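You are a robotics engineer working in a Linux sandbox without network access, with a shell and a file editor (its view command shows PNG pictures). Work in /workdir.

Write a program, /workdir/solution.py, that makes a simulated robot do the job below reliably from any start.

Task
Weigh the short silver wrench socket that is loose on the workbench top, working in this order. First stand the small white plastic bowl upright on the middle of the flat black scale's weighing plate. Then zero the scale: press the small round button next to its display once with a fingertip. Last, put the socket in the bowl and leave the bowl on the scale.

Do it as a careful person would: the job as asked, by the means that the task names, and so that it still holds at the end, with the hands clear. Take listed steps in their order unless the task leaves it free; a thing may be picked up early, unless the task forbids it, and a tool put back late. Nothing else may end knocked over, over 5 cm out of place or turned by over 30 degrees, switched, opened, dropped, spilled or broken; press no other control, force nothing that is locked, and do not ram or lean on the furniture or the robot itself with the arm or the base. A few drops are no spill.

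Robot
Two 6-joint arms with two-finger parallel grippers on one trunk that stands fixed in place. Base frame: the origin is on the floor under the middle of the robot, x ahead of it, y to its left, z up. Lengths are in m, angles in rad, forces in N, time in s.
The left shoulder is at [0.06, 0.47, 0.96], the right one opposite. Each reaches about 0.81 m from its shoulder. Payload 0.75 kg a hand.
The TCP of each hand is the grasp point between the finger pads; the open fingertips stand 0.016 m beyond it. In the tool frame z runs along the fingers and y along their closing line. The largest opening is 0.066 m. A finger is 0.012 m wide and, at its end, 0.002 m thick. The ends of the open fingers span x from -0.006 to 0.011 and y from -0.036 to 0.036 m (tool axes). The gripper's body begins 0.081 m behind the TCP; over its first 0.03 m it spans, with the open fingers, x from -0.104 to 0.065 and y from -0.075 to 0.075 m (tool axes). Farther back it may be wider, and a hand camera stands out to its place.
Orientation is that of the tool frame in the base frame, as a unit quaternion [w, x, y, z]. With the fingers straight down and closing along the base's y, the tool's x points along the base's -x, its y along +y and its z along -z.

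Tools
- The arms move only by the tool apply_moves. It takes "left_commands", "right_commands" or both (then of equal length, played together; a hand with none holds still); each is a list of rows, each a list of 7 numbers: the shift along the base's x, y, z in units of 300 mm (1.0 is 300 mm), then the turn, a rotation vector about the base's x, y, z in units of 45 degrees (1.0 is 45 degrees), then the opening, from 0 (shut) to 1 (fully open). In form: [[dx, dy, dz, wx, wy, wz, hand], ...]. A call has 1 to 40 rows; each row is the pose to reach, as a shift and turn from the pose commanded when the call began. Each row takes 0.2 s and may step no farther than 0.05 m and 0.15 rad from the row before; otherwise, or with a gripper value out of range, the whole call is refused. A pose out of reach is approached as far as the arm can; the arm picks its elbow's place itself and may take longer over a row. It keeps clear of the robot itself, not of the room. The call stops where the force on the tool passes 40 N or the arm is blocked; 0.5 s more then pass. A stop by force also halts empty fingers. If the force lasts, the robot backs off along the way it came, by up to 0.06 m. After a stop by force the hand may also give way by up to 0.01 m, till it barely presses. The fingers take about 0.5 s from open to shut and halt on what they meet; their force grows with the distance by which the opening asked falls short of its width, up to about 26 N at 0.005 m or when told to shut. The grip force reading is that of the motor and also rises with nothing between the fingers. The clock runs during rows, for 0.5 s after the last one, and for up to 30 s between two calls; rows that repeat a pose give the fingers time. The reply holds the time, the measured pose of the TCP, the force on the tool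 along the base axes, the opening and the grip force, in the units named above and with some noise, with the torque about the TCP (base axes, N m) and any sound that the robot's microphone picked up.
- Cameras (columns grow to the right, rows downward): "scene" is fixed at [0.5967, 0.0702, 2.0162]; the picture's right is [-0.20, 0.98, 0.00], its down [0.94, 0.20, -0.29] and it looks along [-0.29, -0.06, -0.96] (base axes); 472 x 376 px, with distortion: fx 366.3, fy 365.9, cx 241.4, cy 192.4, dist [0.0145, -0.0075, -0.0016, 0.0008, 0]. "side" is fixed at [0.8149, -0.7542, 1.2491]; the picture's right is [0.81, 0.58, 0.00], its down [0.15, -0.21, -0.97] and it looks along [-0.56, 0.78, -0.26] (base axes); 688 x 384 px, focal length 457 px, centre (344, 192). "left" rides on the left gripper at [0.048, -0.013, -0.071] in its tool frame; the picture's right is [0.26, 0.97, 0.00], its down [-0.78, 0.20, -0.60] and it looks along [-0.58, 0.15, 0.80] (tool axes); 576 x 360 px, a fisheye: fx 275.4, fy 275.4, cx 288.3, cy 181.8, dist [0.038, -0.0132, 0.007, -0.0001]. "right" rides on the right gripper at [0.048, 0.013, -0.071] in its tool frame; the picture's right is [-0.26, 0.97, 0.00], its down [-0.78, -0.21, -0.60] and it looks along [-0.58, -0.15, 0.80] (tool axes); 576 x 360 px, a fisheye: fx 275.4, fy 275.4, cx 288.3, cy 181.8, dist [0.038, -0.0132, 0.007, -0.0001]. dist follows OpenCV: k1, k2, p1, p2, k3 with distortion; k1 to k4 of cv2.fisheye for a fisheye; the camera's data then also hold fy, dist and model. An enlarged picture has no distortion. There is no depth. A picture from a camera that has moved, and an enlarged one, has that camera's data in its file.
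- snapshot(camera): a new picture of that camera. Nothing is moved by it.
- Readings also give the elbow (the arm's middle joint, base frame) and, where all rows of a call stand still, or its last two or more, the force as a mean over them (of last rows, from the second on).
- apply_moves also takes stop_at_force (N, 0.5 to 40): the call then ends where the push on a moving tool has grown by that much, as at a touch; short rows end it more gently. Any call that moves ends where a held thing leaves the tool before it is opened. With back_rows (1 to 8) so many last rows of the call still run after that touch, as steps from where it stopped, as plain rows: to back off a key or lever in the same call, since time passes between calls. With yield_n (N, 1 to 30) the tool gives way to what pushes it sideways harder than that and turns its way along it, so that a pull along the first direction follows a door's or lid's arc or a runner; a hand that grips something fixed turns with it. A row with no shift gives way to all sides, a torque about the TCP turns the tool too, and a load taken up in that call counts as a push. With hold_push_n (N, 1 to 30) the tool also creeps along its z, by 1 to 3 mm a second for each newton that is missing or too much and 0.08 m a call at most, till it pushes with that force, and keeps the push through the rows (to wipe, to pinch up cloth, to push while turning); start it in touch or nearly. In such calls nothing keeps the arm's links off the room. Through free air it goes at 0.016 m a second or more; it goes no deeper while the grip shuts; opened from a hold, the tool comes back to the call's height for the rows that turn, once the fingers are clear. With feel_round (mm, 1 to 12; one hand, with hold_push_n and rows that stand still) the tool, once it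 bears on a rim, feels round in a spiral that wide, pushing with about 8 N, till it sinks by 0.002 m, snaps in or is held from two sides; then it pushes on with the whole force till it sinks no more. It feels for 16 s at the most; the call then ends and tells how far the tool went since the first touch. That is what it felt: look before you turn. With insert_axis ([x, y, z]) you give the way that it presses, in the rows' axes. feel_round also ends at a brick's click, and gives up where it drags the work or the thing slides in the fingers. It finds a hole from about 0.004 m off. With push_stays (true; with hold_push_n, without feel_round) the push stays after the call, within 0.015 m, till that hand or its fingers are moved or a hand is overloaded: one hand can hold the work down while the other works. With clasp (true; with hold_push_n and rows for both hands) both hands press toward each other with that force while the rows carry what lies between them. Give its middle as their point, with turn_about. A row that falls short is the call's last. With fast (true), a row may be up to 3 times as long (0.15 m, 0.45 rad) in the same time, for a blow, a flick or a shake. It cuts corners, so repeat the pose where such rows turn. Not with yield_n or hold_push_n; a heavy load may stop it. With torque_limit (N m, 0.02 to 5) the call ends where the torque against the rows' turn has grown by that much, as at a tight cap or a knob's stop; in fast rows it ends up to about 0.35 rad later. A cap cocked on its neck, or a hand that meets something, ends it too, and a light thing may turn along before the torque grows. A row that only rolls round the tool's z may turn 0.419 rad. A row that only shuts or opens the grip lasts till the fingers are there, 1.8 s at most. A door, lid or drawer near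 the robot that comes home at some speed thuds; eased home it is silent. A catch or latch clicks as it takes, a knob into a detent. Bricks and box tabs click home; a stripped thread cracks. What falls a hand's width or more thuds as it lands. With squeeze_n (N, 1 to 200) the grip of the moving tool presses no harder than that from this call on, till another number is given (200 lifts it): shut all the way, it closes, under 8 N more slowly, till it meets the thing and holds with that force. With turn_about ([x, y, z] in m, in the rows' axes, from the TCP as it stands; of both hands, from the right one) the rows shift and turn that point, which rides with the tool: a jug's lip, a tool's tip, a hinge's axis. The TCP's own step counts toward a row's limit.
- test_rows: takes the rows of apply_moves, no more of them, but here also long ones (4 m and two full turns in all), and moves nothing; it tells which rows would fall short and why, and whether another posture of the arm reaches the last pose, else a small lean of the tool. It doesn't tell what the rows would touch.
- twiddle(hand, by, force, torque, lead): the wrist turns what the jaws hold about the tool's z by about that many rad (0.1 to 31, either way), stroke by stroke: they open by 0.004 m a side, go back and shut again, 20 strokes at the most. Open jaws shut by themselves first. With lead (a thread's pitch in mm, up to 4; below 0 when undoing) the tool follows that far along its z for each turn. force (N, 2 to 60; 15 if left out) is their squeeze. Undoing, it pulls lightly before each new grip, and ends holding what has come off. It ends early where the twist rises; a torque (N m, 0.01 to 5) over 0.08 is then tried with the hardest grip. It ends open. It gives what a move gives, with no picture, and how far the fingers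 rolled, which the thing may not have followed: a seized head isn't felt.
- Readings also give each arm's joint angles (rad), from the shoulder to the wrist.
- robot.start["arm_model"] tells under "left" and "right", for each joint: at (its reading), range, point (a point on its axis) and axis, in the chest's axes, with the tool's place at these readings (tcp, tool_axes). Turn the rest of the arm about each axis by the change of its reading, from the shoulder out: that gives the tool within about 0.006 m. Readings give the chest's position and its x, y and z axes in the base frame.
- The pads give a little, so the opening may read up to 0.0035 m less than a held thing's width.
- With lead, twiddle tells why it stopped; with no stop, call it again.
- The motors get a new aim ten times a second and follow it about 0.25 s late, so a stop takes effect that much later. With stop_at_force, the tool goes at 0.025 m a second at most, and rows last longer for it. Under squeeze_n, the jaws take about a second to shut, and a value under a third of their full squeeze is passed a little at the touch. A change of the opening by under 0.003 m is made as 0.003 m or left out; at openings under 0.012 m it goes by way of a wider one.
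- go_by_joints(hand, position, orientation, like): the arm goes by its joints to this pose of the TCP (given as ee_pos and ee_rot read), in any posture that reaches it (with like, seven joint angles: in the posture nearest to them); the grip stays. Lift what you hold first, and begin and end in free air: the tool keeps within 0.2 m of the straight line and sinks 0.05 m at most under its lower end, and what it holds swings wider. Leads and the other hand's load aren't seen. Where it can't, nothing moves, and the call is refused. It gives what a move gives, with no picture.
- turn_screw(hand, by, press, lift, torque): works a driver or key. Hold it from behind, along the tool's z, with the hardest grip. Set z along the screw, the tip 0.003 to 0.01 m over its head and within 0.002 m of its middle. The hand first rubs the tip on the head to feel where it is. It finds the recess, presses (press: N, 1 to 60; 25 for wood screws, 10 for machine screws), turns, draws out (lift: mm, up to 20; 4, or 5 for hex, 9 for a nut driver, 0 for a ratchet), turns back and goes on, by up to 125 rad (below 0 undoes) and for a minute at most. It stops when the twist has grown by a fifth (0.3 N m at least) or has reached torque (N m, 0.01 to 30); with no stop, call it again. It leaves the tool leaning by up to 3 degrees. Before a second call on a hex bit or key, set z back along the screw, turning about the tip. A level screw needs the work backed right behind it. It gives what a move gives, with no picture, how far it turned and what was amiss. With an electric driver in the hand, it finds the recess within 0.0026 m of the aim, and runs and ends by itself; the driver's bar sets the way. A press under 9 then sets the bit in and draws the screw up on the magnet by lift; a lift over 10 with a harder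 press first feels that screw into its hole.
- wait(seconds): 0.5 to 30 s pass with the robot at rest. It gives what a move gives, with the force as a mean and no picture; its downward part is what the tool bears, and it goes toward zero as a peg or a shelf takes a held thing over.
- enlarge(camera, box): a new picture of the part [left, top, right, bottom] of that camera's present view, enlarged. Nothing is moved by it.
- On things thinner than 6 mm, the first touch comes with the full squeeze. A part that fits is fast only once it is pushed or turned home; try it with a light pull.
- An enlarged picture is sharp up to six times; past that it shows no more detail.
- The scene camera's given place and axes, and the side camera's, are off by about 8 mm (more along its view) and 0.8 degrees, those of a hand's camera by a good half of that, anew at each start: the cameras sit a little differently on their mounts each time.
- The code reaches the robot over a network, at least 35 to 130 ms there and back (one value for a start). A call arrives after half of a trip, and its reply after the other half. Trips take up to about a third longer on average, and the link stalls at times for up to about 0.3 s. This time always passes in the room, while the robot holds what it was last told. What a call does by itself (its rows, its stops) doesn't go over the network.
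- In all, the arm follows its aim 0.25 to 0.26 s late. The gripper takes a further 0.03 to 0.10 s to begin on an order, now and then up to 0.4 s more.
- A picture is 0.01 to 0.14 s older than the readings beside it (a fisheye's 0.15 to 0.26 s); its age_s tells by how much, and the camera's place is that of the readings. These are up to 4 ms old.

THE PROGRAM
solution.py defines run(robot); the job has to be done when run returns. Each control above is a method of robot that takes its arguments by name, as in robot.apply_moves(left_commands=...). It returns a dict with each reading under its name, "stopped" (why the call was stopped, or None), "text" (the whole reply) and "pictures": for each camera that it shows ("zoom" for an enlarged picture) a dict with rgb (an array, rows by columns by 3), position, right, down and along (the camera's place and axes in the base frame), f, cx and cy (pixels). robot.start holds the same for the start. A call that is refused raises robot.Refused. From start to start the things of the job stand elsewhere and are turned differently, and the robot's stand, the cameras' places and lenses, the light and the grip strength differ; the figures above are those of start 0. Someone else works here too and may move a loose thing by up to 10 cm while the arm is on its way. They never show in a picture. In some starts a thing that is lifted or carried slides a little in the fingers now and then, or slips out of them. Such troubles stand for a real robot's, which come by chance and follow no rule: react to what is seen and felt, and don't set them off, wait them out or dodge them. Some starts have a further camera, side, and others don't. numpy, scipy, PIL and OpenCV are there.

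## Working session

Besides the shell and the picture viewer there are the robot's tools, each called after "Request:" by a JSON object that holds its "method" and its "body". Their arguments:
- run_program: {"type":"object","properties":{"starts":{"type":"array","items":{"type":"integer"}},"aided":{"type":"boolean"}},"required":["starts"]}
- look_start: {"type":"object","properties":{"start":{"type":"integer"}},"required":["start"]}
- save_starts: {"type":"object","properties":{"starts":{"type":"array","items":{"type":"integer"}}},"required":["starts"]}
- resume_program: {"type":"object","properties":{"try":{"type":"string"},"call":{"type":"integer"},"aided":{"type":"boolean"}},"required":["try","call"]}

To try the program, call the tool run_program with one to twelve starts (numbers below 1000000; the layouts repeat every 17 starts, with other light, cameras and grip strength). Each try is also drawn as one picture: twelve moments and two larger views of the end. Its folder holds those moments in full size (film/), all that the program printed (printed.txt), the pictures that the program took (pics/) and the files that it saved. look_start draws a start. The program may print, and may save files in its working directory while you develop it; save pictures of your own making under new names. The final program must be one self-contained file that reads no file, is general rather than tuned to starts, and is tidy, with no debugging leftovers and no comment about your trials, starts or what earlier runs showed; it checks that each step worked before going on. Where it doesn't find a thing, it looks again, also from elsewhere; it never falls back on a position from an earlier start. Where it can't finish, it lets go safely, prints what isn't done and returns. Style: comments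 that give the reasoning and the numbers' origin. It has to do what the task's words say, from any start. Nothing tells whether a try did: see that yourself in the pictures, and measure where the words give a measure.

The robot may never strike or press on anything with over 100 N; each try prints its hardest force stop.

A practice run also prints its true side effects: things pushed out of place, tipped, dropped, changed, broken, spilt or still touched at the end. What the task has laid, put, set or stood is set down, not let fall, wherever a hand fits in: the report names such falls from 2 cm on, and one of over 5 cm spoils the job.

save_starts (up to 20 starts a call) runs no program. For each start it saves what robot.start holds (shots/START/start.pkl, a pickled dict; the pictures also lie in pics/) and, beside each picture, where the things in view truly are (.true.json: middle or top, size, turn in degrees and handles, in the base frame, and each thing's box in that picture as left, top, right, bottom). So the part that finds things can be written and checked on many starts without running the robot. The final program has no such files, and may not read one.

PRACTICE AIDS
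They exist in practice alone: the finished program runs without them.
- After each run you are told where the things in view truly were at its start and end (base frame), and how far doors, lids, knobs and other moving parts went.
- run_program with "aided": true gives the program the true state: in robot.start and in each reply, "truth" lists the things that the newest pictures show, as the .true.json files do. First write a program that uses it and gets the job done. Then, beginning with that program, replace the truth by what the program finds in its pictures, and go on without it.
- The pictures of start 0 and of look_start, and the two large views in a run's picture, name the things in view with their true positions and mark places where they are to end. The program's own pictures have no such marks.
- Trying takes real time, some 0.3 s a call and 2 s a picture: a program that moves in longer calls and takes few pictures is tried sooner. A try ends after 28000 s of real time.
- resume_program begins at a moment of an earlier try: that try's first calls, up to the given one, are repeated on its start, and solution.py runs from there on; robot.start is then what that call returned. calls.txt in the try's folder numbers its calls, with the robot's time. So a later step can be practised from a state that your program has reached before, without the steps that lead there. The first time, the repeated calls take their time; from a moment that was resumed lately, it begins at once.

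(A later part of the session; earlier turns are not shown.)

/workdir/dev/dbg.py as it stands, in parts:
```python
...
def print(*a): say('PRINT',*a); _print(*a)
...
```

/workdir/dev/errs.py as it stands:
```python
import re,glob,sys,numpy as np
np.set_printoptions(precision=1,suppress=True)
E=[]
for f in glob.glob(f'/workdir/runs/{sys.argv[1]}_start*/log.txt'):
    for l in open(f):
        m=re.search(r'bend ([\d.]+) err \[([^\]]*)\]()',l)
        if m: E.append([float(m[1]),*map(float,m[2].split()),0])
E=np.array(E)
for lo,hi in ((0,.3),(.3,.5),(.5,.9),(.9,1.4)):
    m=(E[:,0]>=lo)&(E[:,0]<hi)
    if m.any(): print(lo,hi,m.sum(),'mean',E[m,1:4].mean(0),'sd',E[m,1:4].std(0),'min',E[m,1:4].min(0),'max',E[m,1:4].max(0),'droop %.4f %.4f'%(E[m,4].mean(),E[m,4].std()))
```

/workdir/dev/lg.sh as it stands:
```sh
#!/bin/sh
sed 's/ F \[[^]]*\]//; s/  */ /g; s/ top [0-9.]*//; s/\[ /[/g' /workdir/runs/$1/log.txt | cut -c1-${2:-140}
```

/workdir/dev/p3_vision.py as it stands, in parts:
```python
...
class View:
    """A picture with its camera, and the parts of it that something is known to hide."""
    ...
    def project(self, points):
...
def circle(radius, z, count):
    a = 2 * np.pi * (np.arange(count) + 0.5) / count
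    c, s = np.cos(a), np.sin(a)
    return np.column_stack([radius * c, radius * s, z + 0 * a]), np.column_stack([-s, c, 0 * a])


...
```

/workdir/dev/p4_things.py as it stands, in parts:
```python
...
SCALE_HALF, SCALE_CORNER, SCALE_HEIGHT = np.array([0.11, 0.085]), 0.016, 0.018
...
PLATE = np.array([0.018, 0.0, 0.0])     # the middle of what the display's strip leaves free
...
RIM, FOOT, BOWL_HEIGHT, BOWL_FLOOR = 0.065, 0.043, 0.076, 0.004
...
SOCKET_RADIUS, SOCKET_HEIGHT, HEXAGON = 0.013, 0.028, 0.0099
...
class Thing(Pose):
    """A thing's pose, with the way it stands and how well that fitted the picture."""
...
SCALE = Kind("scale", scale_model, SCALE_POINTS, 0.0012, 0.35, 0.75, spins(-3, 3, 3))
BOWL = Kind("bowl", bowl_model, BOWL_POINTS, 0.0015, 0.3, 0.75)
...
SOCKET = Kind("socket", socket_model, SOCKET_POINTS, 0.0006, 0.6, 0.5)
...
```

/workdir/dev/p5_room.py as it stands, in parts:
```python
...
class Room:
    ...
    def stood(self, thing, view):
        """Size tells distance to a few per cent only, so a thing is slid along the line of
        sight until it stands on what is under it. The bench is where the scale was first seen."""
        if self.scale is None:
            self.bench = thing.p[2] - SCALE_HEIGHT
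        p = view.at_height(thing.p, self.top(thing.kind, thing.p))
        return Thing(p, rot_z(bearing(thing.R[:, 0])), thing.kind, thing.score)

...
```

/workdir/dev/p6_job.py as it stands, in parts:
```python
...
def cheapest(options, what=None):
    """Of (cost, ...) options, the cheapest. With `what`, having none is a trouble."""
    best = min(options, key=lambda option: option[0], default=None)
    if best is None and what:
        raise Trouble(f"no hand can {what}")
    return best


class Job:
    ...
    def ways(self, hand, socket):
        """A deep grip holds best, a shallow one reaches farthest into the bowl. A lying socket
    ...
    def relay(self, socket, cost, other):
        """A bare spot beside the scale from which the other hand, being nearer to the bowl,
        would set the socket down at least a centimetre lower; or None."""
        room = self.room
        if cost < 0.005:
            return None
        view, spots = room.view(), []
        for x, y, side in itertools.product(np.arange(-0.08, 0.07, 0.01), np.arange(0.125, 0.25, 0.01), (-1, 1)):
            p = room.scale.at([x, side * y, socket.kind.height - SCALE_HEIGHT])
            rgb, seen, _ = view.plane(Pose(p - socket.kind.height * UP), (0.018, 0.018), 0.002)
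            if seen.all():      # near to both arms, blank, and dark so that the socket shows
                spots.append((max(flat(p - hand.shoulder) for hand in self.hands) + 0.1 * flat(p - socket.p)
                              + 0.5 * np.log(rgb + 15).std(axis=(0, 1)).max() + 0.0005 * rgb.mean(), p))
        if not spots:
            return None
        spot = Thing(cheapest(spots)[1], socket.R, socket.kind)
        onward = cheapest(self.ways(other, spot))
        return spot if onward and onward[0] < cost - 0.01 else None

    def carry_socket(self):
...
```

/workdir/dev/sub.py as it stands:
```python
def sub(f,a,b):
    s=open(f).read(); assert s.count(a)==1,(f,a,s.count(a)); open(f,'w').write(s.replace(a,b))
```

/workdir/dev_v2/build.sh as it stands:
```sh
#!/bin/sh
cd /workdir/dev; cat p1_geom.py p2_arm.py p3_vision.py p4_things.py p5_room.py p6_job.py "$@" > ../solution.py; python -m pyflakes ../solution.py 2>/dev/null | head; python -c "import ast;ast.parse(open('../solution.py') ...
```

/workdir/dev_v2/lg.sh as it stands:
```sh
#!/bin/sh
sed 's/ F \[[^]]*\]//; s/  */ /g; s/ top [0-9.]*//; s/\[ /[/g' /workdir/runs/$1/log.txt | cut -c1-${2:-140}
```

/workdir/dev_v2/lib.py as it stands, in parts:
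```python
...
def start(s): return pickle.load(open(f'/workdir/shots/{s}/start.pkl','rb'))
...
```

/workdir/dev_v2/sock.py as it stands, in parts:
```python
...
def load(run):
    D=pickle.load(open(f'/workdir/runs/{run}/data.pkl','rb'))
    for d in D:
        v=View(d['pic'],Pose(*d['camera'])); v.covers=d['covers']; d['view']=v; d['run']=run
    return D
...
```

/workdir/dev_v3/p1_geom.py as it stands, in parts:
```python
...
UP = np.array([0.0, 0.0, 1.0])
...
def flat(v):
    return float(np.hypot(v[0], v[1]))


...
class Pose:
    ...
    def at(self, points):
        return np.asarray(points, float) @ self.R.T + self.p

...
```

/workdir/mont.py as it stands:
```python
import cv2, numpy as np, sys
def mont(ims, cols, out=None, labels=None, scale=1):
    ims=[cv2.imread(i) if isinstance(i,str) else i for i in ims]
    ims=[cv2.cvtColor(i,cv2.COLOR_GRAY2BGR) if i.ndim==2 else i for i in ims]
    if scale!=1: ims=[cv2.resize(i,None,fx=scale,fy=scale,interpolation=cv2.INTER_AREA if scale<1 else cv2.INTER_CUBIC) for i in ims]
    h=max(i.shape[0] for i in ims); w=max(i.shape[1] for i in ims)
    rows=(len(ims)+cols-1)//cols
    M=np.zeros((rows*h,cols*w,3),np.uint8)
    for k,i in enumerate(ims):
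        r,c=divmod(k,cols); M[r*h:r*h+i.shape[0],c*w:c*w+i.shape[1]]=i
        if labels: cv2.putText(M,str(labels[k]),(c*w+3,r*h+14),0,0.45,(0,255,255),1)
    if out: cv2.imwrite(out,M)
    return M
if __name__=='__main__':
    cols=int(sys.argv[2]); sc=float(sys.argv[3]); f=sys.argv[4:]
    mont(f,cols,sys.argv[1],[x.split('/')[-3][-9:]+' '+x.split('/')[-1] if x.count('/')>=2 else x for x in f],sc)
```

```bash
cd /workdir/dev; ./lg.sh 016_start28 130 | head -150; python errs.py 016
```

```text
 0.0 calib left True 0.97
 4.3 move#1 l to [260. 470. 1160.] lean 0 bend 1.48 err [-0.4 3.2 10.2] w 0.0659
 5.1 calib right True 0.98
 8.9 move#3 r to [260. -470. 1160.] lean 0 bend 1.48 err [-0.8 -3.4 6.4] w 0.0659
 9.7 locate#6 scale scene OK seen 1.00 match 0.96 -guess [-1.9 -6.7 -11.6] tilt 1.2 -true [-7.9 -0.7 -11.6] 0
 9.7 find scale [512.1 -60.7 906.4]
 9.7 caddy 157.999191244235
 9.7 locate#9 bowl scene OK seen 0.88 match 1.00 -guess [4. 0.5 12.5] tilt 0.0 -true [-4. -0.8 0.8] 0
 9.7 find bowl [553.5 127.2 964.4]
 9.7 locate#10 scale scene OK seen 1.00 match 0.97 -guess [0.2 0.3 0.9] tilt 1.2 -true [-7.7 -0.5 -10.7] 0
 9.7 find scale [512.3 -60.6 906.4]
 9.7 off centre False [23.2 188. ]
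 9.7 plan carry the bowl to the plate [1.7167, 'left'] 0.1s
 16.2 move#11 l to [461.9 155.5 1025.3] lean 34 bend 1.40 err [-0.8 0. 1.3] w 0.0659
 17.2 locate#13 bowl hand OK seen 0.62 match 0.93 -guess [2.7 7.9 8.3] tilt 2.6 -true [-1.8 7.1 -3.3] 0
 17.2 locate#14 bowl scene OK seen 0.79 match 1.00 -guess [0.5 0.1 12. ] tilt 0.0 -true [-4. -0.7 0.4] 0
 17.2 moved? bowl False
 17.2 adjust l [-4.9 -8.8 -12. ] [0.9 -2.4 0. ]
 17.2 plan carry the bowl to the plate [1.8066, 'left'] 0.1s
 19.4 move#15 l to [476.4 138.6 992. ] lean 34 bend 1.33 err [-1. 1.9 -0.4] w 0.0550
 20.5 locate#17 bowl hand OK seen 0.43 match 1.00 -guess [0.2 -1. -0.5] tilt 0.6 -true [-4.4 -1.9 -12.1] 0
 20.5 adjust l [-5.1 -8.1 -11.6] [1.6 -2.6 -0. ]
 23.0 move#18 l to [490.9 121.8 958.7] lean 34 bend 1.30 err [-0.5 0.6 0.2] w 0.0550
 23.0 settle [-0.5 0.6 0.2]
 24.3 TRUE plastic bowl [560. 129. 945.] by [2. 1. 7.] tilt 7 yaw -110.0
 24.3 grip 0.0 0.0038
 26.4 TRUE plastic bowl [559. 128. 973.] by [-1. -1. 28.] tilt 6 yaw -110.0
 26.4 move#20 l to [490.6 120.3 989.4] lean 34 bend 1.23 err [-1.2 -0.1 -1.5] w 0.0038
 27.5 locate#22 bowl hand OK seen 0.39 match 1.00 -guess [-4.1 -0.8 8.3] tilt 4.7 -true [-10.5 -2.1 -10.4] 6
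 31.6 TRUE plastic bowl [527. -52. 981.] by [-32. -181. 6.] tilt 2 yaw -127.0
 31.6 move#23 l to [463.1 -44.5 1004.3] lean 30 bend 0.21 err [-1.6 0.2 -1.9] w 0.0032
 32.7 locate#25 bowl hand OK seen 0.39 match 1.00 -guess [0.1 -1.8 -2.5] tilt 1.0 -true [-6. -2.1 -11.1] 2
 32.7 locate#26 scale scene OK seen 0.47 match 0.89 -guess [-0.7 0.6 5. ] tilt 0.3 -true [-8.4 -0.1 -6.6] 0
 32.7 moved? scale False
 32.7 locate#27 bowl scene OK seen 0.65 match 1.00 -guess [-0.3 4.7 13.7] tilt 1.0 -true [-6.3 2.6 2.6] 2
 35.0 TRUE plastic bowl [527. -48. 975.] by [0. 4. -6.] tilt 2 yaw -127.0
 35.0 move#28 l to [460.1 -39.5 990.8] lean 29 bend 0.33 err [0.7 0.7 6.2] w 0.0029
 37.3 TRUE plastic bowl [531. -51. 957.] by [4. -3. -18.] tilt 2 yaw -127.0
 37.3 move#29 l to [463.9 -43.6 975.8] lean 29 bend 0.33 err [0.7 1.8 2.9] w 0.0029
 38.5 grip 0.03 0.0301
 40.9 move#31 l to [455.1 -15.3 1029.2] lean 30 bend 0.44 err [0.9 0.9 2.9] w 0.0301
 46.4 move#32 l to [253.3 463.6 1148.4] lean 3 bend 1.48 err [-0.4 -1.2 1. ] w 0.0659
 46.4 locate#33 bowl scene OK seen 1.00 match 1.00 -guess [2.3 3.1 12.2] tilt 0.2 -true [-5. 1.8 0.6] 0
 46.4 find bowl [525. -52.8 982.4]
 46.4 locate#34 scale scene OK seen 1.00 match 0.95 -guess [0. 0.1 0.6] tilt 1.1 -true [-7.7 -0.5 -11. ] 0
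 46.4 find scale [512.2 -60.6 906.4]
 46.4 off centre True [-5.2 8. ]
 46.4 plan reach the button [0.2522, 'right'] 0.1s
 51.5 move#35 r to [428.3 -115.4 985.5] lean 5 bend 0.92 err [-0.2 1.2 0.5] w 0.0000
 51.5 locate#36 bowl scene OK seen 0.97 match 1.00 -guess [1. 2.6 12.1] tilt 0.2 -true [-5. 1.8 0.5] 0
 51.5 moved? bowl False
 52.7 locate#38 scale hand OK seen 0.60 match 0.97 -guess [13. -1.5 11.1] tilt 3.4 -true [5.2 -2.2 -0.5] 0
 52.7 locate#39 scale scene OK seen 0.76 match 0.96 -guess [-0.3 -0.2 -0.9] tilt 0.9 -true [-8. -0.9 -12.6] 0
 52.7 moved? scale False
 52.7 adjust r [-11.1 0.3 -9.5] [2.5 2.4 -1. ]
 54.8 move#40 r to [428.3 -115.4 950.5] lean 5 bend 0.94 err [-0.5 0.8 -0.4] w 0.0000
 55.9 locate#42 scale hand OK seen 0.62 match 0.97 -guess [-0.4 1.5 1.5] tilt 0.6 -true [-8.2 0.8 -10.1] 0
 55.9 adjust r [-10.6 -0.6 -10. ] [2.4 2.9 -1.4]
 55.9 locate#43 bowl scene OK seen 0.88 match 1.00 -guess [1. 2.6 12.1] tilt 0.2 -true [-5. 1.8 0.5] 0
 55.9 moved? bowl False
 59.5 move#44 r to [428.3 -115.4 913.5] lean 5 bend 1.04 err [0.6 0.2 10. ] w 0.0000
 61.9 move#45 r to [428.3 -115.4 955.5] lean 5 bend 0.94 err [-0.3 1.3 2.8] w 0.0000
 63.0 locate#47 scale hand OK seen 0.62 match 0.97 -guess [0.3 0.3 0.2] tilt 0.1 -true [-7.5 -0.3 -11.4] 0
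 63.0 adjust r [-10.7 -1.1 -10.1] [2.4 3. -1.3]
 63.0 zero? True
 65.1 move#48 r to [427.8 -114.4 999.1] lean 5 bend 0.80 err [-1.6 0.7 2.8] w 0.0000
 69.8 move#49 r to [249.3 -471.1 1149.9] lean 4 bend 1.48 err [-0.7 -0.4 1.2] w 0.0656
 69.8 locate#50 bowl scene OK seen 1.00 match 1.00 -guess [1. 2.7 12.2] tilt 0.2 -true [-5. 1.8 0.6] 0
 69.8 find bowl [525.1 -52.8 982.4]
 69.8 locate#51 scale scene OK seen 1.00 match 0.97 -guess [0.1 0.1 0.5] tilt 1.1 -true [-7.7 -0.5 -11.1] 0
 69.8 find scale [512.3 -60.6 906.4]
 69.8 off centre True [-5.2 8. ]
 69.8 zero? True
 69.8 locate#54 socket scene OK seen 1.00 match 0.81 -guess [0.8 4.6 12.6] tilt 0.1 -true [-8.2 1.6 -5. ] 0
 69.8 find socket [495.5 -256.7 916.4]
 69.8 plan reach the socket [0.0, 'right', 0.012] 0.7s
 69.8 relay 0.0000 None
 69.8 plan reach the socket [0.0466] 0.0s
 75.5 move#56 r to [486. -261.3 999.4] lean 15 bend 1.26 err [0.2 0.6 0.9] w 0.0656
 76.6 locate#58 socket hand OK seen 1.00 match 0.98 -guess [-1.6 1.8 6.9] tilt 1.0 -true [-11.1 -1.8 -10.7] 0
 76.6 locate#59 socket scene OK seen 1.00 match 0.74 -guess [1.4 5.7 13.4] tilt 0.1 -true [-8.1 2. -4.2] 0
 76.6 moved? socket False
 76.6 adjust r [-9.1 -3. -17.1] [2.4 3. -1.3]
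 76.6 plan reach the socket [0.0473] 0.0s
 78.9 move#60 r to [490.6 -259.1 955.1] lean 15 bend 1.33 err [-0.4 -0.5 -0.9] w 0.0656
 80.0 locate#62 socket hand OK seen 1.00 match 0.93 -guess [0.1 1.5 0.2] tilt 1.4 -true [-9.4 -2.1 -17.4] 0
 80.0 adjust r [-9.2 -4.5 -17.3] [2.4 3. -1.3]
 82.9 move#63 r to [495.3 -256.8 920.8] lean 15 bend 1.37 err [-0.2 0.3 -0.4] w 0.0496
 82.9 settle [-0.2 0.3 -0.4]
 84.1 grip 0.0 0.025
 86.1 TRUE socket [504. -253. 951.] by [-1. 0. 31.] tilt 0 yaw -63.0
 86.1 move#65 r to [495.1 -256.3 950. ] lean 15 bend 1.31 err [-1.3 0.3 1.1] w 0.0250
 87.1 locate#67 socket hand OK seen 0.76 match 0.91 -guess [2.3 1.5 -1.3] tilt 0.5 -true [-7.5 -2.8 -19.1] 0
 87.1 plan reach into the bowl [0.0048] 0.2s
 90.4 TRUE socket [535. -170. 914.] by [31. 82. -38.] tilt 0 yaw -74.0
 90.4 CALL 68 apply_moves stopped in row 10 (right hand): the held thing left the tool; the commanded pose is now the measured one
 90.4 PRINT Trouble: the right arm was stopped: stopped in row 10 (right hand): the held thing left the tool; the commanded pose i
 91.4 grip 0.012 0.0122
 95.9 move#70 r to [250.8 -474.5 1142.7] lean 4 bend 1.48 err [-1.8 -2. 13.5] w 0.0659
 96.7 locate#72 bowl scene OK seen 1.00 match 1.00 -guess [0.9 2.6 12.2] tilt 0.2 -true [-5. 1.8 0.6] 0
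 96.7 find bowl [525.1 -52.8 982.4]
 96.7 locate#73 scale scene OK seen 1.00 match 0.97 -guess [0. 0.1 0.3] tilt 1.1 -true [-7.7 -0.6 -11.3] 0
 96.7 find scale [512.2 -60.6 906.4]
 96.7 off centre True [-5.1 8. ]
 96.7 filled False
 96.7 locate#75 socket scene NONE seen 1.00 match 0.07 -guess [-27.2 32.4 18.3] tilt 0.0 -true [-66.7 -54.3 6.7] 0
 96.7 locate#77 socket scene NONE seen 1.00 match 0.05 -guess [-13.4 1.7 -0.6] tilt 0.0 -true [-50.4 -80.3 -12.2] 0
 96.7 locate#77 socket-ly scene NONE seen 1.00 match 0.11 -guess [-21.3 -4.7 3.2] tilt 0.1 -true [-58.3 -86.7 -7.2] 0
 96.7 locate#78 socket scene OK seen 1.00 match 0.95 -guess [-14.7 -15.3 0.7] tilt 0.1 -true [-7.7 -1.3 -10.9] 0
 96.7 locate#79 socket scene NONE seen 1.00 match 0.12 -guess [10.3 15.5 -18.8] tilt 0.0 -true [109.3 73.5 -30.4] 0
 96.7 locate#79 socket-ly scene OK seen 1.00 match 0.66 -guess [2.5 1.6 -13.2] tilt 0.1 -true [101.5 59.6 -23.6] 0
 96.7 locate#80 socket scene NONE seen 1.00 match 0.21 -guess [7. -10.2 14.3] tilt 0.1 -true [130. -24.2 2.7] 0
 96.7 locate#80 socket-ly scene NONE seen 1.00 match 0.63 -guess [11.2 -26.6 -16.8] tilt 0.1 -true [134.2 -40.6 -27.2] 0
 96.7 find socket [527.3 -171.5 916.4]
 96.7 plan reach the socket [0.0011, 'right', 0.009] 0.7s
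 96.7 relay 0.0011 None
 96.7 plan reach the socket [0.397] 0.0s
103.4 move#81 r to [510.7 -182.1 999.8] lean 25 bend 1.12 err [-1.4 -2. -0.5] w 0.0659
104.4 locate#83 socket hand OK seen 1.00 match 1.00 -guess [-2.7 -2. -5.5] tilt 1.1 -true [-10.4 -3.5 -17.1] 0
104.4 locate#84 socket scene NONE seen 1.00 match 0.43 -guess [-0.7 -4.8 -14.8] tilt 0.1 -true [-8.4 -6.3 -26.4] 0
104.4 moved? socket True
104.4 PRINT Trouble: the socket has been moved.
107.3 move#85 r to [509.7 -183.6 1069.4] lean 25 bend 0.88 err [-1. 1.5 -2.1] w 0.0659
111.6 move#86 r to [250.8 -474.5 1142.7] lean 4 bend 1.48 err [0. 0.5 -0.6] w 0.0659
111.6 locate#87 bowl scene OK seen 1.00 match 1.00 -guess [0.9 2.6 12.2] tilt 0.2 -true [-5. 1.8 0.6] 0
111.6 find bowl [525.1 -52.8 982.4]
111.6 locate#88 scale scene OK seen 1.00 match 0.97 -guess [0.1 0.1 0.5] tilt 1.1 -true [-7.7 -0.5 -11.1] 0
111.6 find scale [512.3 -60.6 906.4]
111.6 off centre True [-5.2 8. ]
111.6 filled False
111.6 locate#90 socket scene OK seen 1.00 match 0.95 -guess [0.1 0.6 1.9] tilt 0.1 -true [-7.6 -0.9 -9.8] 0
111.6 find socket [527.3 -171.5 916.4]
111.6 plan reach the socket [0.0011, 'right', 0.009] 0.7s
111.6 relay 0.0011 None
111.6 plan reach the socket [0.397] 0.0s
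117.3 move#91 r to [510.7 -182.1 999.8] lean 25 bend 1.12 err [-0.1 -1.8 0. ] w 0.0659
118.4 locate#93 socket hand OK seen 1.00 match 1.00 -guess [-2.6 -1.9 -5.6] tilt 1.1 -true [-10.3 -3.4 -17.3] 0
118.4 locate#94 socket scene NONE seen 1.00 match 0.43 -guess [-0.7 -4.9 -15.1] tilt 0.1 -true [-8.5 -6.4 -26.7] 0
118.4 moved? socket True
118.4 adjust r [-6.6 -2.7 -11.6] [2.4 3. -1.3]
118.4 plan reach the socket [0.3976] 0.0s
120.9 move#95 r to [517.8 -177.6 956.7] lean 25 bend 1.21 err [-0.1 0. -0.4] w 0.0659
122.0 locate#97 socket hand OK seen 1.00 match 1.00 -guess [-0.2 1.9 -0.6] tilt 1.1 -true [-7.9 0.3 -12.2] 0
122.0 adjust r [-6.4 -4.5 -11. ] [2.4 3. -1.3]
124.9 move#98 r to [524.9 -173. 923.5] lean 25 bend 1.23 err [-0.9 0. -0.9] w 0.0499
124.9 settle [-0.9 0. -0.9]
126.6 grip 0.0 0.0259
128.5 TRUE socket [534. -169. 944.] by [-2. 1. 30.] tilt 0 yaw -73.0
128.5 move#100 r to [523.9 -172.4 951.2] lean 25 bend 1.17 err [-0.5 -0.3 -0.5] w 0.0259
129.6 locate#102 socket hand OK seen 0.76 match 1.00 -guess [1. 1.8 -0.3] tilt 1.1 -true [-7.2 -0.7 -12.4] 0
0 0.3 38 mean [-0.7  0.3 -0.8] sd [2.1 1.6 3.6] min [ -9.4  -1.9 -12.7] max [1.8 6.  5.6] droop 0.0000 0.0000
0.3 0.5 30 mean [0.2 0.6 0.9] sd [1.  0.9 2.4] min [-1.8 -1.3 -4. ] max [2.3 2.  6.2] droop 0.0000 0.0000
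0.5 0.9 134 mean [ 0.2 -0.2  1.4] sd [1. 1. 3.] min [-1.9 -3.6 -6.1] max [ 3.5  1.6 10.9] droop 0.0000 0.0000
0.9 1.4 107 mean [-0.5  0.1  0.7] sd [0.8 0.8 2.5] min [-2.7 -2.3 -2.5] max [ 2.2  1.9 11.5] droop 0.0000 0.0000
```

View /workdir/start0/pics/000_scene.png

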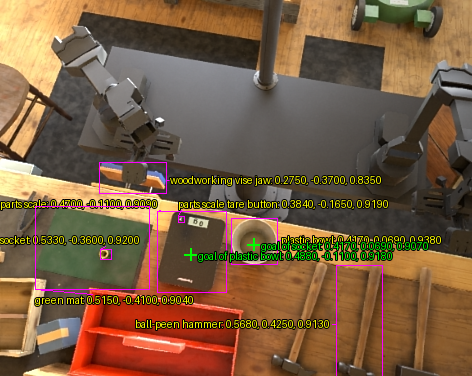

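```bash
cd /workdir/dev; ./lg.sh 016_start29 130 | sed -n 8,75p | grep -v -E "scale scene|find scale"; echo =====; ./lg.sh 016_start32 130 | grep -B14 -A22 "has lost"
```

```text
 6.5 locate#9 bowl scene OK seen 1.00 match 1.00 -guess [1.7 3. 13.4] tilt 0.1 -true [6.2 2.3 -0. ] 0
 6.5 find bowl [570.5 81.7 962.6]
 6.5 off centre False [26.5 193.1]
 6.5 plan carry the bowl to the plate [2.3794, 'right'] 0.1s
 17.1 move#12 r to [528.5 -10.6 1013.8] lean 43 bend 0.77 err [-1. -0.9 -1.6] w 0.0661
 18.2 locate#14 bowl hand OK seen 0.77 match 0.94 -guess [3.6 -11.2 10. ] tilt 5.7 -true [9.1 -11.5 -3.5] 0
 18.2 locate#15 bowl scene OK seen 1.00 match 0.92 -guess [0.7 2.5 12.8] tilt 0.2 -true [6.1 2.2 -0.6] 0
 18.2 moved? bowl False
 18.2 adjust r [-7.2 12.9 -10.8] [-2.5 -5.1 0. ]
 18.2 PRINT Trouble: no hand can carry the bowl to the plate.
 21.1 move#16 r to [513.2 -5.8 1071.7] lean 45 bend 0.59 err [-1.2 -0.1 -1.3] w 0.0661
 30.5 move#18 r to [252.8 -457. 1149. ] lean 6 bend 1.48 err [0.4 0.3 0. ] w 0.0661
 30.5 locate#19 bowl scene OK seen 1.00 match 1.00 -guess [0.8 2.6 13.6] tilt 0.1 -true [6.2 2.3 0.1] 0
 30.5 find bowl [570.4 81.7 962.6]
 30.5 off centre False [26.5 193.1]
 30.5 plan carry the bowl to the plate [3.3952, 'left'] 0.1s
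 39.7 move#22 l to [506. 160. 1013.8] lean 43 bend 1.41 err [-0. 0.5 0.6] w 0.0661
 40.8 locate#24 bowl hand OK seen 0.87 match 0.95 -guess [-4.2 7.6 14.1] tilt 3.1 -true [1.3 7.3 0.7] 0
 40.8 locate#25 bowl scene OK seen 0.89 match 1.00 -guess [0.8 2.5 13.2] tilt 0.1 -true [6.2 2.2 -0.2] 0
 40.8 moved? bowl False
 40.8 adjust l [2.5 -8.8 -14.7] [1.8 -2.6 0. ]
 40.8 plan carry the bowl to the plate [2.8994, 'left'] 0.1s
 42.8 move#26 l to [531.8 151.5 984.3] lean 43 bend 1.34 err [0.1 -0.2 0.1] w 0.0549
 43.9 locate#28 bowl hand OK seen 0.81 match 0.92 -guess [-0. -0.5 2.5] tilt 2.3 -true [5.4 -0.8 -10.9] 0
 43.9 adjust l [2. -7.7 -20.3] [0.1 -4.2 0.1]
 46.2 move#29 l to [557.5 143. 954.9] lean 43 bend 1.21 err [-0.4 0.6 -0.2] w 0.0549
 46.2 settle [-0.4 0.6 -0.2]
 47.7 TRUE plastic bowl [560. 84. 939.] by [-5. 2. 1.] tilt 1 yaw -180.0
 47.7 grip 0.0 0.0018
 49.7 TRUE plastic bowl [559. 86. 966.] by [-1. 2. 27.] tilt 1 yaw 180.0
 49.7 move#31 l to [558.2 143.4 985.2] lean 42 bend 1.13 err [-0.9 0.9 -1.4] w 0.0018
 50.8 locate#33 bowl hand OK seen 0.41 match 1.00 -guess [-8.2 3.5 -2.4] tilt 1.0 -true [2. -0.1 -15.3] 1
 54.5 TRUE plastic bowl [516. -82. 984.] by [-44. -168. 16.] tilt 1 yaw 168.0
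 54.5 move#34 l to [529.7 -26. 1006.4] lean 41 bend 0.24 err [-1.2 0.1 -3.2] w 0.0018
 55.6 locate#36 bowl hand OK seen 0.41 match 1.00 -guess [-0.3 0.2 -0.7] tilt 2.3 -true [2.3 -0.8 -15.9] 1
 55.6 moved? scale False
 55.6 locate#38 bowl scene OK seen 0.56 match 1.00 -guess [4.3 6.6 19.7] tilt 2.1 -true [6.6 5.8 3.8] 1
 57.6 TRUE plastic bowl [514. -81. 967.] by [-3. 2. -17.] tilt 3 yaw 168.0
 57.6 move#39 l to [530.4 -26.6 990.2] lean 39 bend 0.25 err [-0.7 0.7 -4.4] w 0.0018
 59.8 TRUE plastic bowl [519. -87. 958.] by [5. -6. -9.] tilt 2 yaw 168.0
 59.8 move#40 l to [534. -30.7 975.2] lean 39 bend 0.25 err [0.8 -0.7 0.6] w 0.0018
 61.0 grip 0.03 0.0297
 63.6 move#42 l to [503.4 -10.8 1022.2] lean 39 bend 0.51 err [0.1 -0.5 3.5] w 0.0297
 72.8 move#44 l to [264.2 461.9 1139.5] lean 4 bend 1.48 err [-0.5 -0.4 -0.4] w 0.0658
 72.8 locate#45 bowl scene OK seen 1.00 match 0.93 -guess [1.2 6.4 16.8] tilt 0.3 -true [8. 5.1 3.4] 0
 72.8 find bowl [524.3 -87.9 980.6]
 72.8 off centre False [-19.4 23.5]
 72.8 plan carry the bowl to the plate [0.2232, 'right'] 0.1s
 78.2 move#47 r to [439. -87.5 1055.5] lean 16 bend 0.54 err [-0.3 0.1 -0.2] w 0.0661
 79.3 locate#49 bowl hand OK seen 0.81 match 0.96 -guess [-9.3 -1.3 4.4] tilt 1.0 -true [-3. -2.2 -9.1] 0
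 79.3 locate#50 bowl scene OK seen 0.91 match 0.90 -guess [1.7 5.9 16.4] tilt 0.3 -true [7.9 5. 3. ] 0
 79.3 moved? bowl False
 79.3 adjust r [3.3 13.8 -13.9] [-2.2 -4.2 0. ]
 79.3 plan carry the bowl to the plate [0.2304, 'right'] 0.1s
 82.0 move#51 r to [450.1 -87.1 1017.1] lean 16 bend 0.74 err [-0.2 1.3 1.7] w 0.0549
 83.0 locate#53 bowl hand OK seen 0.79 match 0.97 -guess [-0.6 0.4 -0.5] tilt 0.9 -true [5.7 -0.6 -13.9] 0
 83.0 adjust r [4.2 13. -12.8] [-1.4 -3.7 -0. ]
 85.6 move#54 r to [461.2 -86.7 978.6] lean 16 bend 0.82 err [0.2 0.3 1.5] w 0.0549
 85.6 settle [0.2 0.3 1.5]
 87.0 grip 0.0 0.0018
 89.1 TRUE plastic bowl [518. -88. 984.] by [0. -2. 28.] tilt 1 yaw 169.0
=====
128.8 locate#102 socket hand OK seen 1.00 match 0.60 -guess [-1.3 1.3 2.9] tilt 0.4 -true [6.7 -0.4 7. ] 0
128.8 locate#103 socket scene NONE seen 0.00 match 0.00 -guess [-19.8 -19.8 0. ] tilt 0.0 -true [-11.8 -21.4 4.1] 0
128.8 moved? socket None
128.8 adjust l [12.4 1.6 -0.2] [1.1 0.7 -1. ]
128.8 plan reach the socket [0.0311] 0.0s
131.2 move#104 l to [392. -30.1 966.9] lean 15 bend 0.65 err [0.2 -0.6 0.8] w 0.0660
132.3 locate#106 socket hand OK seen 1.00 match 0.69 -guess [0.4 0.6 -0.6] tilt 0.5 -true [8.4 -1. 3.5] 0
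132.3 adjust l [12. 1. 0.4] [1.1 0.7 -1. ]
135.3 move#107 l to [394.9 -34.4 932.5] lean 15 bend 0.71 err [-0.9 -1.3 1. ] w 0.0501
135.3 settle [-0.9 -1.3 1. ]
136.6 grip 0.0 0.025
138.6 TRUE socket [384. -33. 924.] by [-1. 1. 10.] tilt 7 yaw -146.0
138.6 move#109 l to [394.2 -35.5 963.1] lean 15 bend 0.62 err [-0.6 0.3 -0.7] w 0.0261
139.7 TRUE socket [375. -39. 914.] by [-9. -6. -10.] tilt 0 yaw -145.0
139.7 PRINT Trouble: the left hand has lost what it held.
141.1 grip 0.012 0.012
143.9 move#113 l to [378.1 -11.7 1034.9] lean 15 bend 0.59 err [-0.2 -0.1 1.5] w 0.0120
149.5 move#114 l to [272. 470.9 1160.4] lean 1 bend 1.48 err [-1. 0.1 -0.5] w 0.0660
149.5 locate#115 bowl scene OK seen 1.00 match 1.00 -guess [0.4 -3.8 13.6] tilt 0.1 -true [8.8 -5. 17.7] 0
149.5 find bowl [495.4 88.8 998.1]
149.5 locate#116 scale scene OK seen 0.92 match 0.97 -guess [-0. 0.1 -0.2] tilt 1.3 -true [7.7 -0.5 3.9] 0
149.5 find scale [477.7 89.4 922.1]
149.5 off centre True [-0.3 -0.7]
149.5 filled False
149.5 locate#118 socket scene OK seen 1.00 match 0.79 -guess [-11.6 -6.4 3.1] tilt 0.0 -true [8.5 -2. 7.2] 0
149.5 find socket [383. -40.6 932.1]
149.5 plan reach the socket [-0.0051, 'left', 0.016] 1.0s
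149.5 relay -0.0051 None
149.5 plan reach the socket [0.0312] 0.0s
157.0 move#119 l to [374.7 -27.2 1011.2] lean 15 bend 0.59 err [0.6 -0.8 0.3] w 0.0660
158.1 locate#121 socket hand OK seen 1.00 match 0.55 -guess [-4.6 4.6 -5.2] tilt 1.4 -true [3.4 3. -1.1] 0
158.1 locate#122 socket scene NONE seen 0.00 match 0.00 -guess [-19.8 -19.8 0. ] tilt 0.0 -true [-11.8 -21.4 4.1] 0
158.1 moved? socket None
158.1 adjust l [16.6 -3.7 5.6] [1.1 0.7 -1. ]
158.1 plan reach the socket [0.0319] 0.0s
160.7 move#123 l to [380.1 -36. 966.9] lean 15 bend 0.74 err [0.3 0.1 -5.3] w 0.0660
161.8 locate#125 socket hand OK seen 1.00 match 0.62 -guess [5.5 -4.9 4. ] tilt 0.9 -true [13.5 -6.5 8.1] 0
```

```bash
cd /workdir/dev; grep -H "relay" ../runs/016*/log.txt | sed 's/.*runs.016_//; s/.log.txt//; s/  */ /g'; grep -h -E "locate.*socket hand" ../runs/01[3-6]*/log.txt | awk '{for(i=1;i<=NF;i++) if($i=="seen") print $5, $(i+3)}' | sort | awk '{printf "%s:%s ", $1,$2}' | cut -c1-2500; cd ../runs/016_start32; ls fit_1[0-3]*; python ../../mont.py /tmp/m.png 2 1 fit_102_socket.jpg fit_106_socket.jpg fit_121_socket.jpg fit_125_socket.jpg
```

```text
start27: 65.5 relay 0.0246 [366.6 -33.9 919.6]
start27: 80.6 relay 0.0246 [366.6 -33.9 919.6]
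start27:117.2 relay -0.0051 None
start28: 69.8 relay 0.0000 None
start28: 96.7 relay 0.0011 None
start28:111.6 relay 0.0011 None
start29:128.4 relay -0.0041 None
start30: 71.2 relay 0.0154 None
start31: 77.2 relay 0.0272 [400.8 -45.4 918.6]
start31:104.6 relay 0.0272 [400.7 -45.3 918.6]
start31:141.8 relay -0.0051 None
start32: 82.2 relay 0.0302 [398.7 -36.2 932.1]
start32:120.0 relay -0.0051 None
start32:149.5 relay -0.0051 None
start33: 95.5 relay 0.0263 None
start34: 63.7 relay -0.0051 None
start35:101.9 relay -0.0046 None
start36: 75.4 relay -0.0041 None
start37: 83.4 relay 0.0178 None
start37:102.1 relay 0.0178 None
start38: 62.9 relay 0.0240 [381.7 -50.9 920.5]
start38: 78.2 relay 0.0239 [381.7 -51. 920.5]
start38:115.9 relay -0.0049 None
NONE:0.06 NONE:0.10 NONE:0.31 NONE:0.38 NONE:0.43 OK:0.50 OK:0.55 OK:0.55 OK:0.55 OK:0.56 OK:0.57 OK:0.60 OK:0.60 OK:0.60 OK:0.62 OK:0.62 OK:0.66 OK:0.66 OK:0.66 OK:0.67 OK:0.67 OK:0.68 OK:0.69 OK:0.69 OK:0.69 OK:0.69 OK:0.69 OK:0.74 OK:0.74 OK:0.74 OK:0.76 OK:0.76 OK:0.78 OK:0.79 OK:0.81 OK:0.82 OK:0.84 OK:0.84 OK:0.84 OK:0.84 OK:0.85 OK:0.86 OK:0.87 OK:0.87 OK:0.87 OK:0.87 OK:0.88 OK:0.88 OK:0.88 OK:0.88 OK:0.88 OK:0.90 OK:0.90 OK:0.90 OK:0.90 OK:0.91 OK:0.91 OK:0.91 OK:0.91 OK:0.91 OK:0.91 OK:0.93 OK:0.93 OK:0.93 OK:0.93 OK:0.94 OK:0.94 OK:0.94 OK:0.94 OK:0.94 OK:0.94 OK:0.94 OK:0.94 OK:0.95 OK:0.95 OK:0.95 OK:0.95 OK:0.97 OK:0.97 OK:0.97 OK:0.97 OK:0.97 OK:0.97 OK:0.97 OK:0.97 OK:0.97 OK:0.97 OK:0.97 OK:0.97 OK:0.97 OK:0.97 OK:0.97 OK:0.97 OK:0.97 OK:0.97 OK:0.98 OK:0.98 OK:0.98 OK:0.98 OK:0.98 OK:0.98 OK:0.98 OK:0.98 OK:0.98 OK:0.98 OK:0.98 OK:0.98 OK:0.98 OK:0.98 OK:0.98 OK:0.98 OK:1.00 OK:1.00 OK:1.00 OK:1.00 OK:1.00 OK:1.00 OK:1.00 OK:1.00 OK:1.00 OK:1.00 OK:1.00 OK:1.00 OK:1.00 OK:1.00 OK:1.00 OK:1.00 OK:1.00 OK:1.00 OK:1.00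 OK:1.00 OK:1.00 OK:1.00 OK:1.00 OK:1.00 OK:1.00 OK:1.00 OK:1.00 OK:1.00 OK:1.00 OK:1.00 OK:1.00 OK:1.00 OK:1.00 OK:1.00 OK:1.00 OK:1.00 OK:1.00 OK:1.00 OK:1.00 OK:1.00 OK:1.00 OK:1.00 OK:1.00 OK:1.00 OK:1.00 OK:1.00 OK:1.00 OK:1.00 OK:1.00 OK:1.00 OK:1.00 OK:1.00 OK:1.00 OK:1.00 OK:1.00 OK:1.00 OK:1.00 OK:1.00 OK:1.00 OK:1.00 OK:1.00 OK:1.00 OK:1.00 OK:1.00 OK:1.00 OK:1.00 OK:1.00 OK:1.00 OK:1.00 OK:1.00 OK:1.00 OK:1.00 OK:1.00 OK:1.00 OK:1.00 
fit_102_socket.jpg
fit_103_socket.jpg
fit_106_socket.jpg
fit_115_bowl.jpg
fit_116_scale.jpg
fit_118_socket.jpg
fit_121_socket.jpg
fit_122_socket.jpg
fit_125_socket.jpg
fit_130_socket.jpg
fit_133_bowl.jpg
fit_134_bowl.jpg
fit_136_socket.jpg
```

View /tmp/m.png

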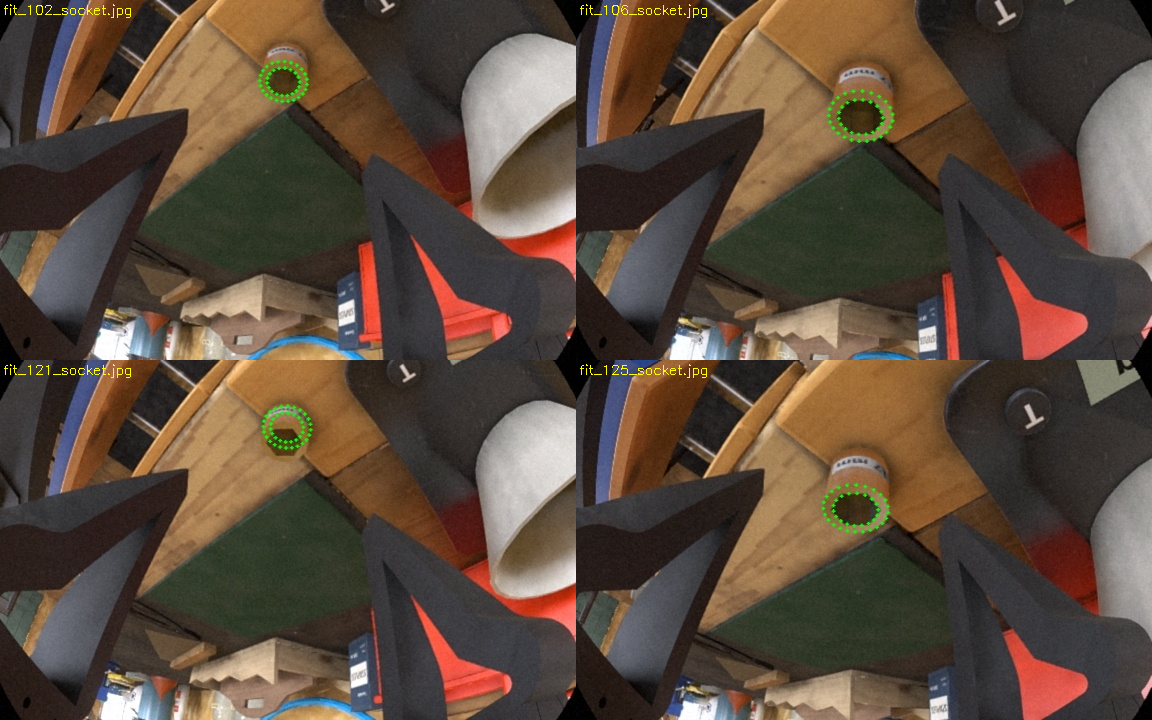

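```bash
cd /workdir/dev; python - <<'E'
from sub import sub
sub('p6_job.py','''        """A bare spot beside the scale from which the other hand, being nearer to the bowl,
        would set the socket down at least a centimetre lower; or None."""
''','''        """A bare spot beside the scale from which the other hand, being nearer to the bowl,
        would set the socket down at least a centimetre lower; or None. The chrome shows best
        on a dark ground, which is worth up to 10 cm more of reach."""
''')
sub('p6_job.py','''            if seen.all():      # near to both arms, blank, and dark so that the socket shows
                spots.append((max(flat(p - hand.shoulder) for hand in self.hands) + 0.1 * flat(p - socket.p)
                              + 0.5 * np.log(rgb + 15).std(axis=(0, 1)).max() + 0.0005 * rgb.mean(), p))
        if not spots:
            return None
        spot = Thing(cheapest(spots)[1], socket.R, socket.kind)
        onward = cheapest(self.ways(other, spot))
        return spot if onward and onward[0] < cost - 0.01 else None
''','''            far = max(flat(p - hand.shoulder) for hand in self.hands)
            if seen.all() and far < 0.7:    # farther off, a hand must lean by over 35 degrees
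                tone = np.log(rgb + 15)
                spots.append((far + 0.1 * flat(p - socket.p) + 0.1 * tone.mean()
                              + 0.5 * tone.std(axis=(0, 1)).max(), p))
        if not spots:
            return None
        spot = Thing(cheapest(spots)[1], socket.R, socket.kind)
        onward = cheapest(self.ways(other, spot))
        return spot if onward and onward[0] < cost - 0.01 else None
''')
E
cat > t_relay.py <<'E'
exec(open('/workdir/dev/lib.py').read())
import os
class Rb: pass
ims=[]
for run in sorted(glob.glob('/workdir/runs/01[3-6]_start*')):
    s=int(run.split('start')[1])
    if s%17 not in (4,6,9,10,14,15): continue
    V,L=pickle.load(open(run+'/views.pkl','rb'))
    sc=[l for l in L if l['kind']=='scale' and l['found']][0]
    so=[l for l in L if l['kind']=='socket' and l['found']][0]
    P=[p for p in V if p['call']>so['call'] and p['rgb'].shape[:2]==(376,472)][0]
    rb=Rb(); rb.start=start(s%17); job=Job(rb); room=job.room; v=View(P); room.whole=v
    room.scale=room.stood(Thing(*sc['found'],SCALE),v); room.bowl=Thing(room.scale.at(PLATE)+BOWL_HEIGHT*UP,np.eye(3),BOWL)
    socket=room.stood(Thing(*so['found'],SOCKET),v); room.view=lambda *a: v
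    cost,hand,ov=cheapest(w for h in job.hands for w in job.ways(h,socket))
    other=[h for h in job.hands if h is not hand][0]
    spot=job.relay(socket,cost,other)
    print(s,hand.side,'%.4f'%cost,spot and (spot.p*1e3,'far %.3f'%flat(spot.p-other.shoulder),['%.4f'%w[0] for w in job.ways(other,spot)]))
    im=v.rgb[:,:,::-1].astype(np.uint8).copy()
    if spot: 
        u=v.project(spot.p-SOCKET_HEIGHT*UP); cv2.circle(im,(int(u[0]),int(u[1])),5,(255,0,255),1)
    cv2.imwrite(f'/tmp/rl_{s}.png',im); ims.append(f'/tmp/rl_{s}.png')
os.system('cd /workdir; python mont.py /tmp/m.png 4 0.8 '+' '.join(ims[:12]))
E
python t_relay.py
```

```text
10 right 0.0264 (array([435. , -82. , 921.7]), 'far 0.667', ['-0.0044', '-0.0030', '-0.0021'])
14 right 0.0309 (array([451.4, -70.3, 927. ]), 'far 0.667', ['-0.0042', '-0.0030', '-0.0018'])
15 right 0.0303 (array([453.3, -78.7, 927.3]), 'far 0.675', ['-0.0043', '-0.0028', '-0.0018'])
9 right 0.0310 (array([449.1, -67.5, 933.9]), 'far 0.663', ['-0.0043', '-0.0031', '-0.0019'])
21 right 0.0282 (array([436.4, -76.3, 918.3]), 'far 0.664', ['-0.0044', '-0.0031', '-0.0021'])
23 right 0.0302 (array([461.6, -93. , 924. ]), 'far 0.691', ['-0.0034', '-0.0023', '-0.0012'])
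26 right 0.0291 (array([ 457.7, -104.6,  945.8]), 'far 0.699', ['-0.0023', '-0.0013', '-0.0003'])
27 right 0.0246 (array([416.5, -73.7, 919.6]), 'far 0.650', ['-0.0046', '-0.0033', '-0.0022'])
31 right 0.0282 (array([450.3, -85.6, 918.6]), 'far 0.679', ['-0.0038', '-0.0025', '-0.0015'])
32 right 0.0302 (array([458.8, -85.7, 932.1]), 'far 0.684', ['-0.0036', '-0.0026', '-0.0016'])
38 right 0.0239 (array([ 441.8, -100.5,  920.5]), 'far 0.687', ['-0.0039', '-0.0028', '-0.0017'])
```

View /tmp/m.png

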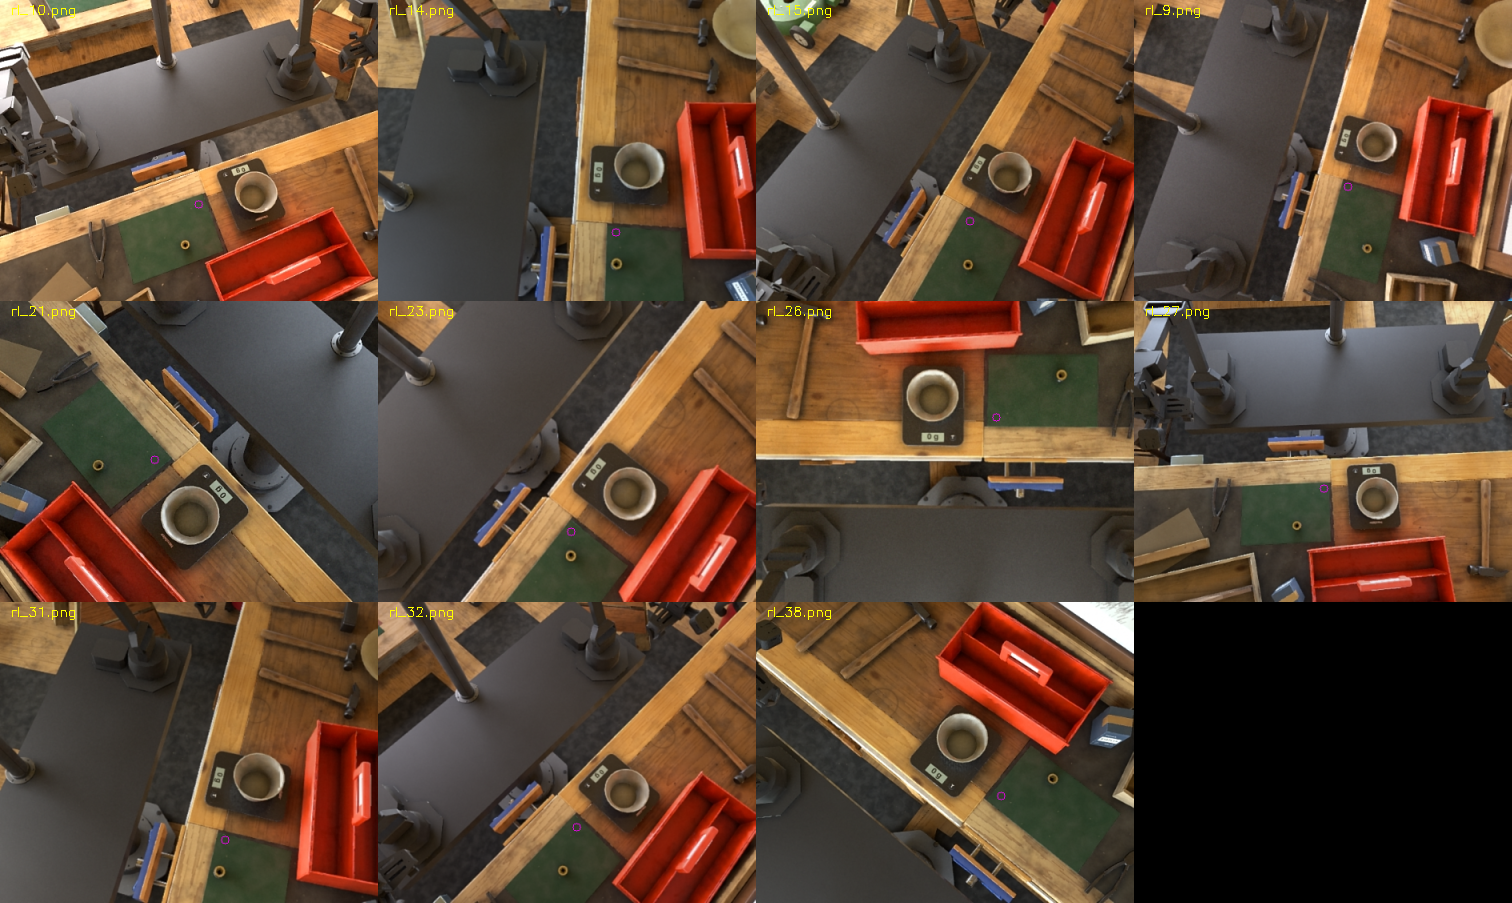

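```bash
cd /workdir/dev; python - <<'E'
from sub import sub
sub('p6_job.py','''        for x, y, side in itertools.product(np.arange(-0.08, 0.07, 0.01), np.arange(0.125, 0.25, 0.01), (-1, 1)):
            p = room.scale.at([x, side * y, socket.kind.height - SCALE_HEIGHT])
''','''        # Abreast of the scale's middle part there is sure to be bench, not floor.
        for x, y, side in itertools.product(np.arange(-0.05, 0.07, 0.01), np.arange(0.15, 0.25, 0.01), (-1, 1)):
            p = room.scale.p + [x, side * y, socket.kind.height - SCALE_HEIGHT]
''')
sub('p6_job.py','''far < 0.7:    # farther off, a hand must lean by over 35 degrees''','''far < 0.71:   # farther off, a hand must lean by over 40 degrees''')
E
python t_relay.py; ./build.sh dbg.py
```

```text
10 right 0.0264 (array([434.3, -77. , 921.7]), 'far 0.663', ['-0.0044', '-0.0031', '-0.0021'])
14 right 0.0309 (array([451.6, -75.4, 927. ]), 'far 0.671', ['-0.0041', '-0.0029', '-0.0017'])
15 right 0.0303 (array([453.4, -73.7, 927.3]), 'far 0.671', ['-0.0044', '-0.0029', '-0.0020'])
9 right 0.0310 (array([459.3, -72.5, 933.9]), 'far 0.673', ['-0.0041', '-0.0028', '-0.0016'])
21 right 0.0282 (array([437.5, -71.5, 918.3]), 'far 0.660', ['-0.0044', '-0.0031', '-0.0021'])
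23 right 0.0302 (array([460.8, -87.8, 924. ]), 'far 0.687', ['-0.0032', '-0.0024', '-0.0013'])
26 right 0.0291 (array([459.1, -99.8, 945.8]), 'far 0.695', ['-0.0024', '-0.0016', '-0.0006'])
27 right 0.0246 (array([416.4, -78.7, 919.6]), 'far 0.654', ['-0.0046', '-0.0033', '-0.0021'])
31 right 0.0282 (array([451.5, -90.8, 918.6]), 'far 0.684', ['-0.0037', '-0.0025', '-0.0015'])
32 right 0.0302 (array([457.7, -80.5, 932.1]), 'far 0.679', ['-0.0039', '-0.0027', '-0.0016'])
38 right 0.0239 (array([440.7, -95.4, 920.5]), 'far 0.682', ['-0.0041', '-0.0028', '-0.0017'])
```

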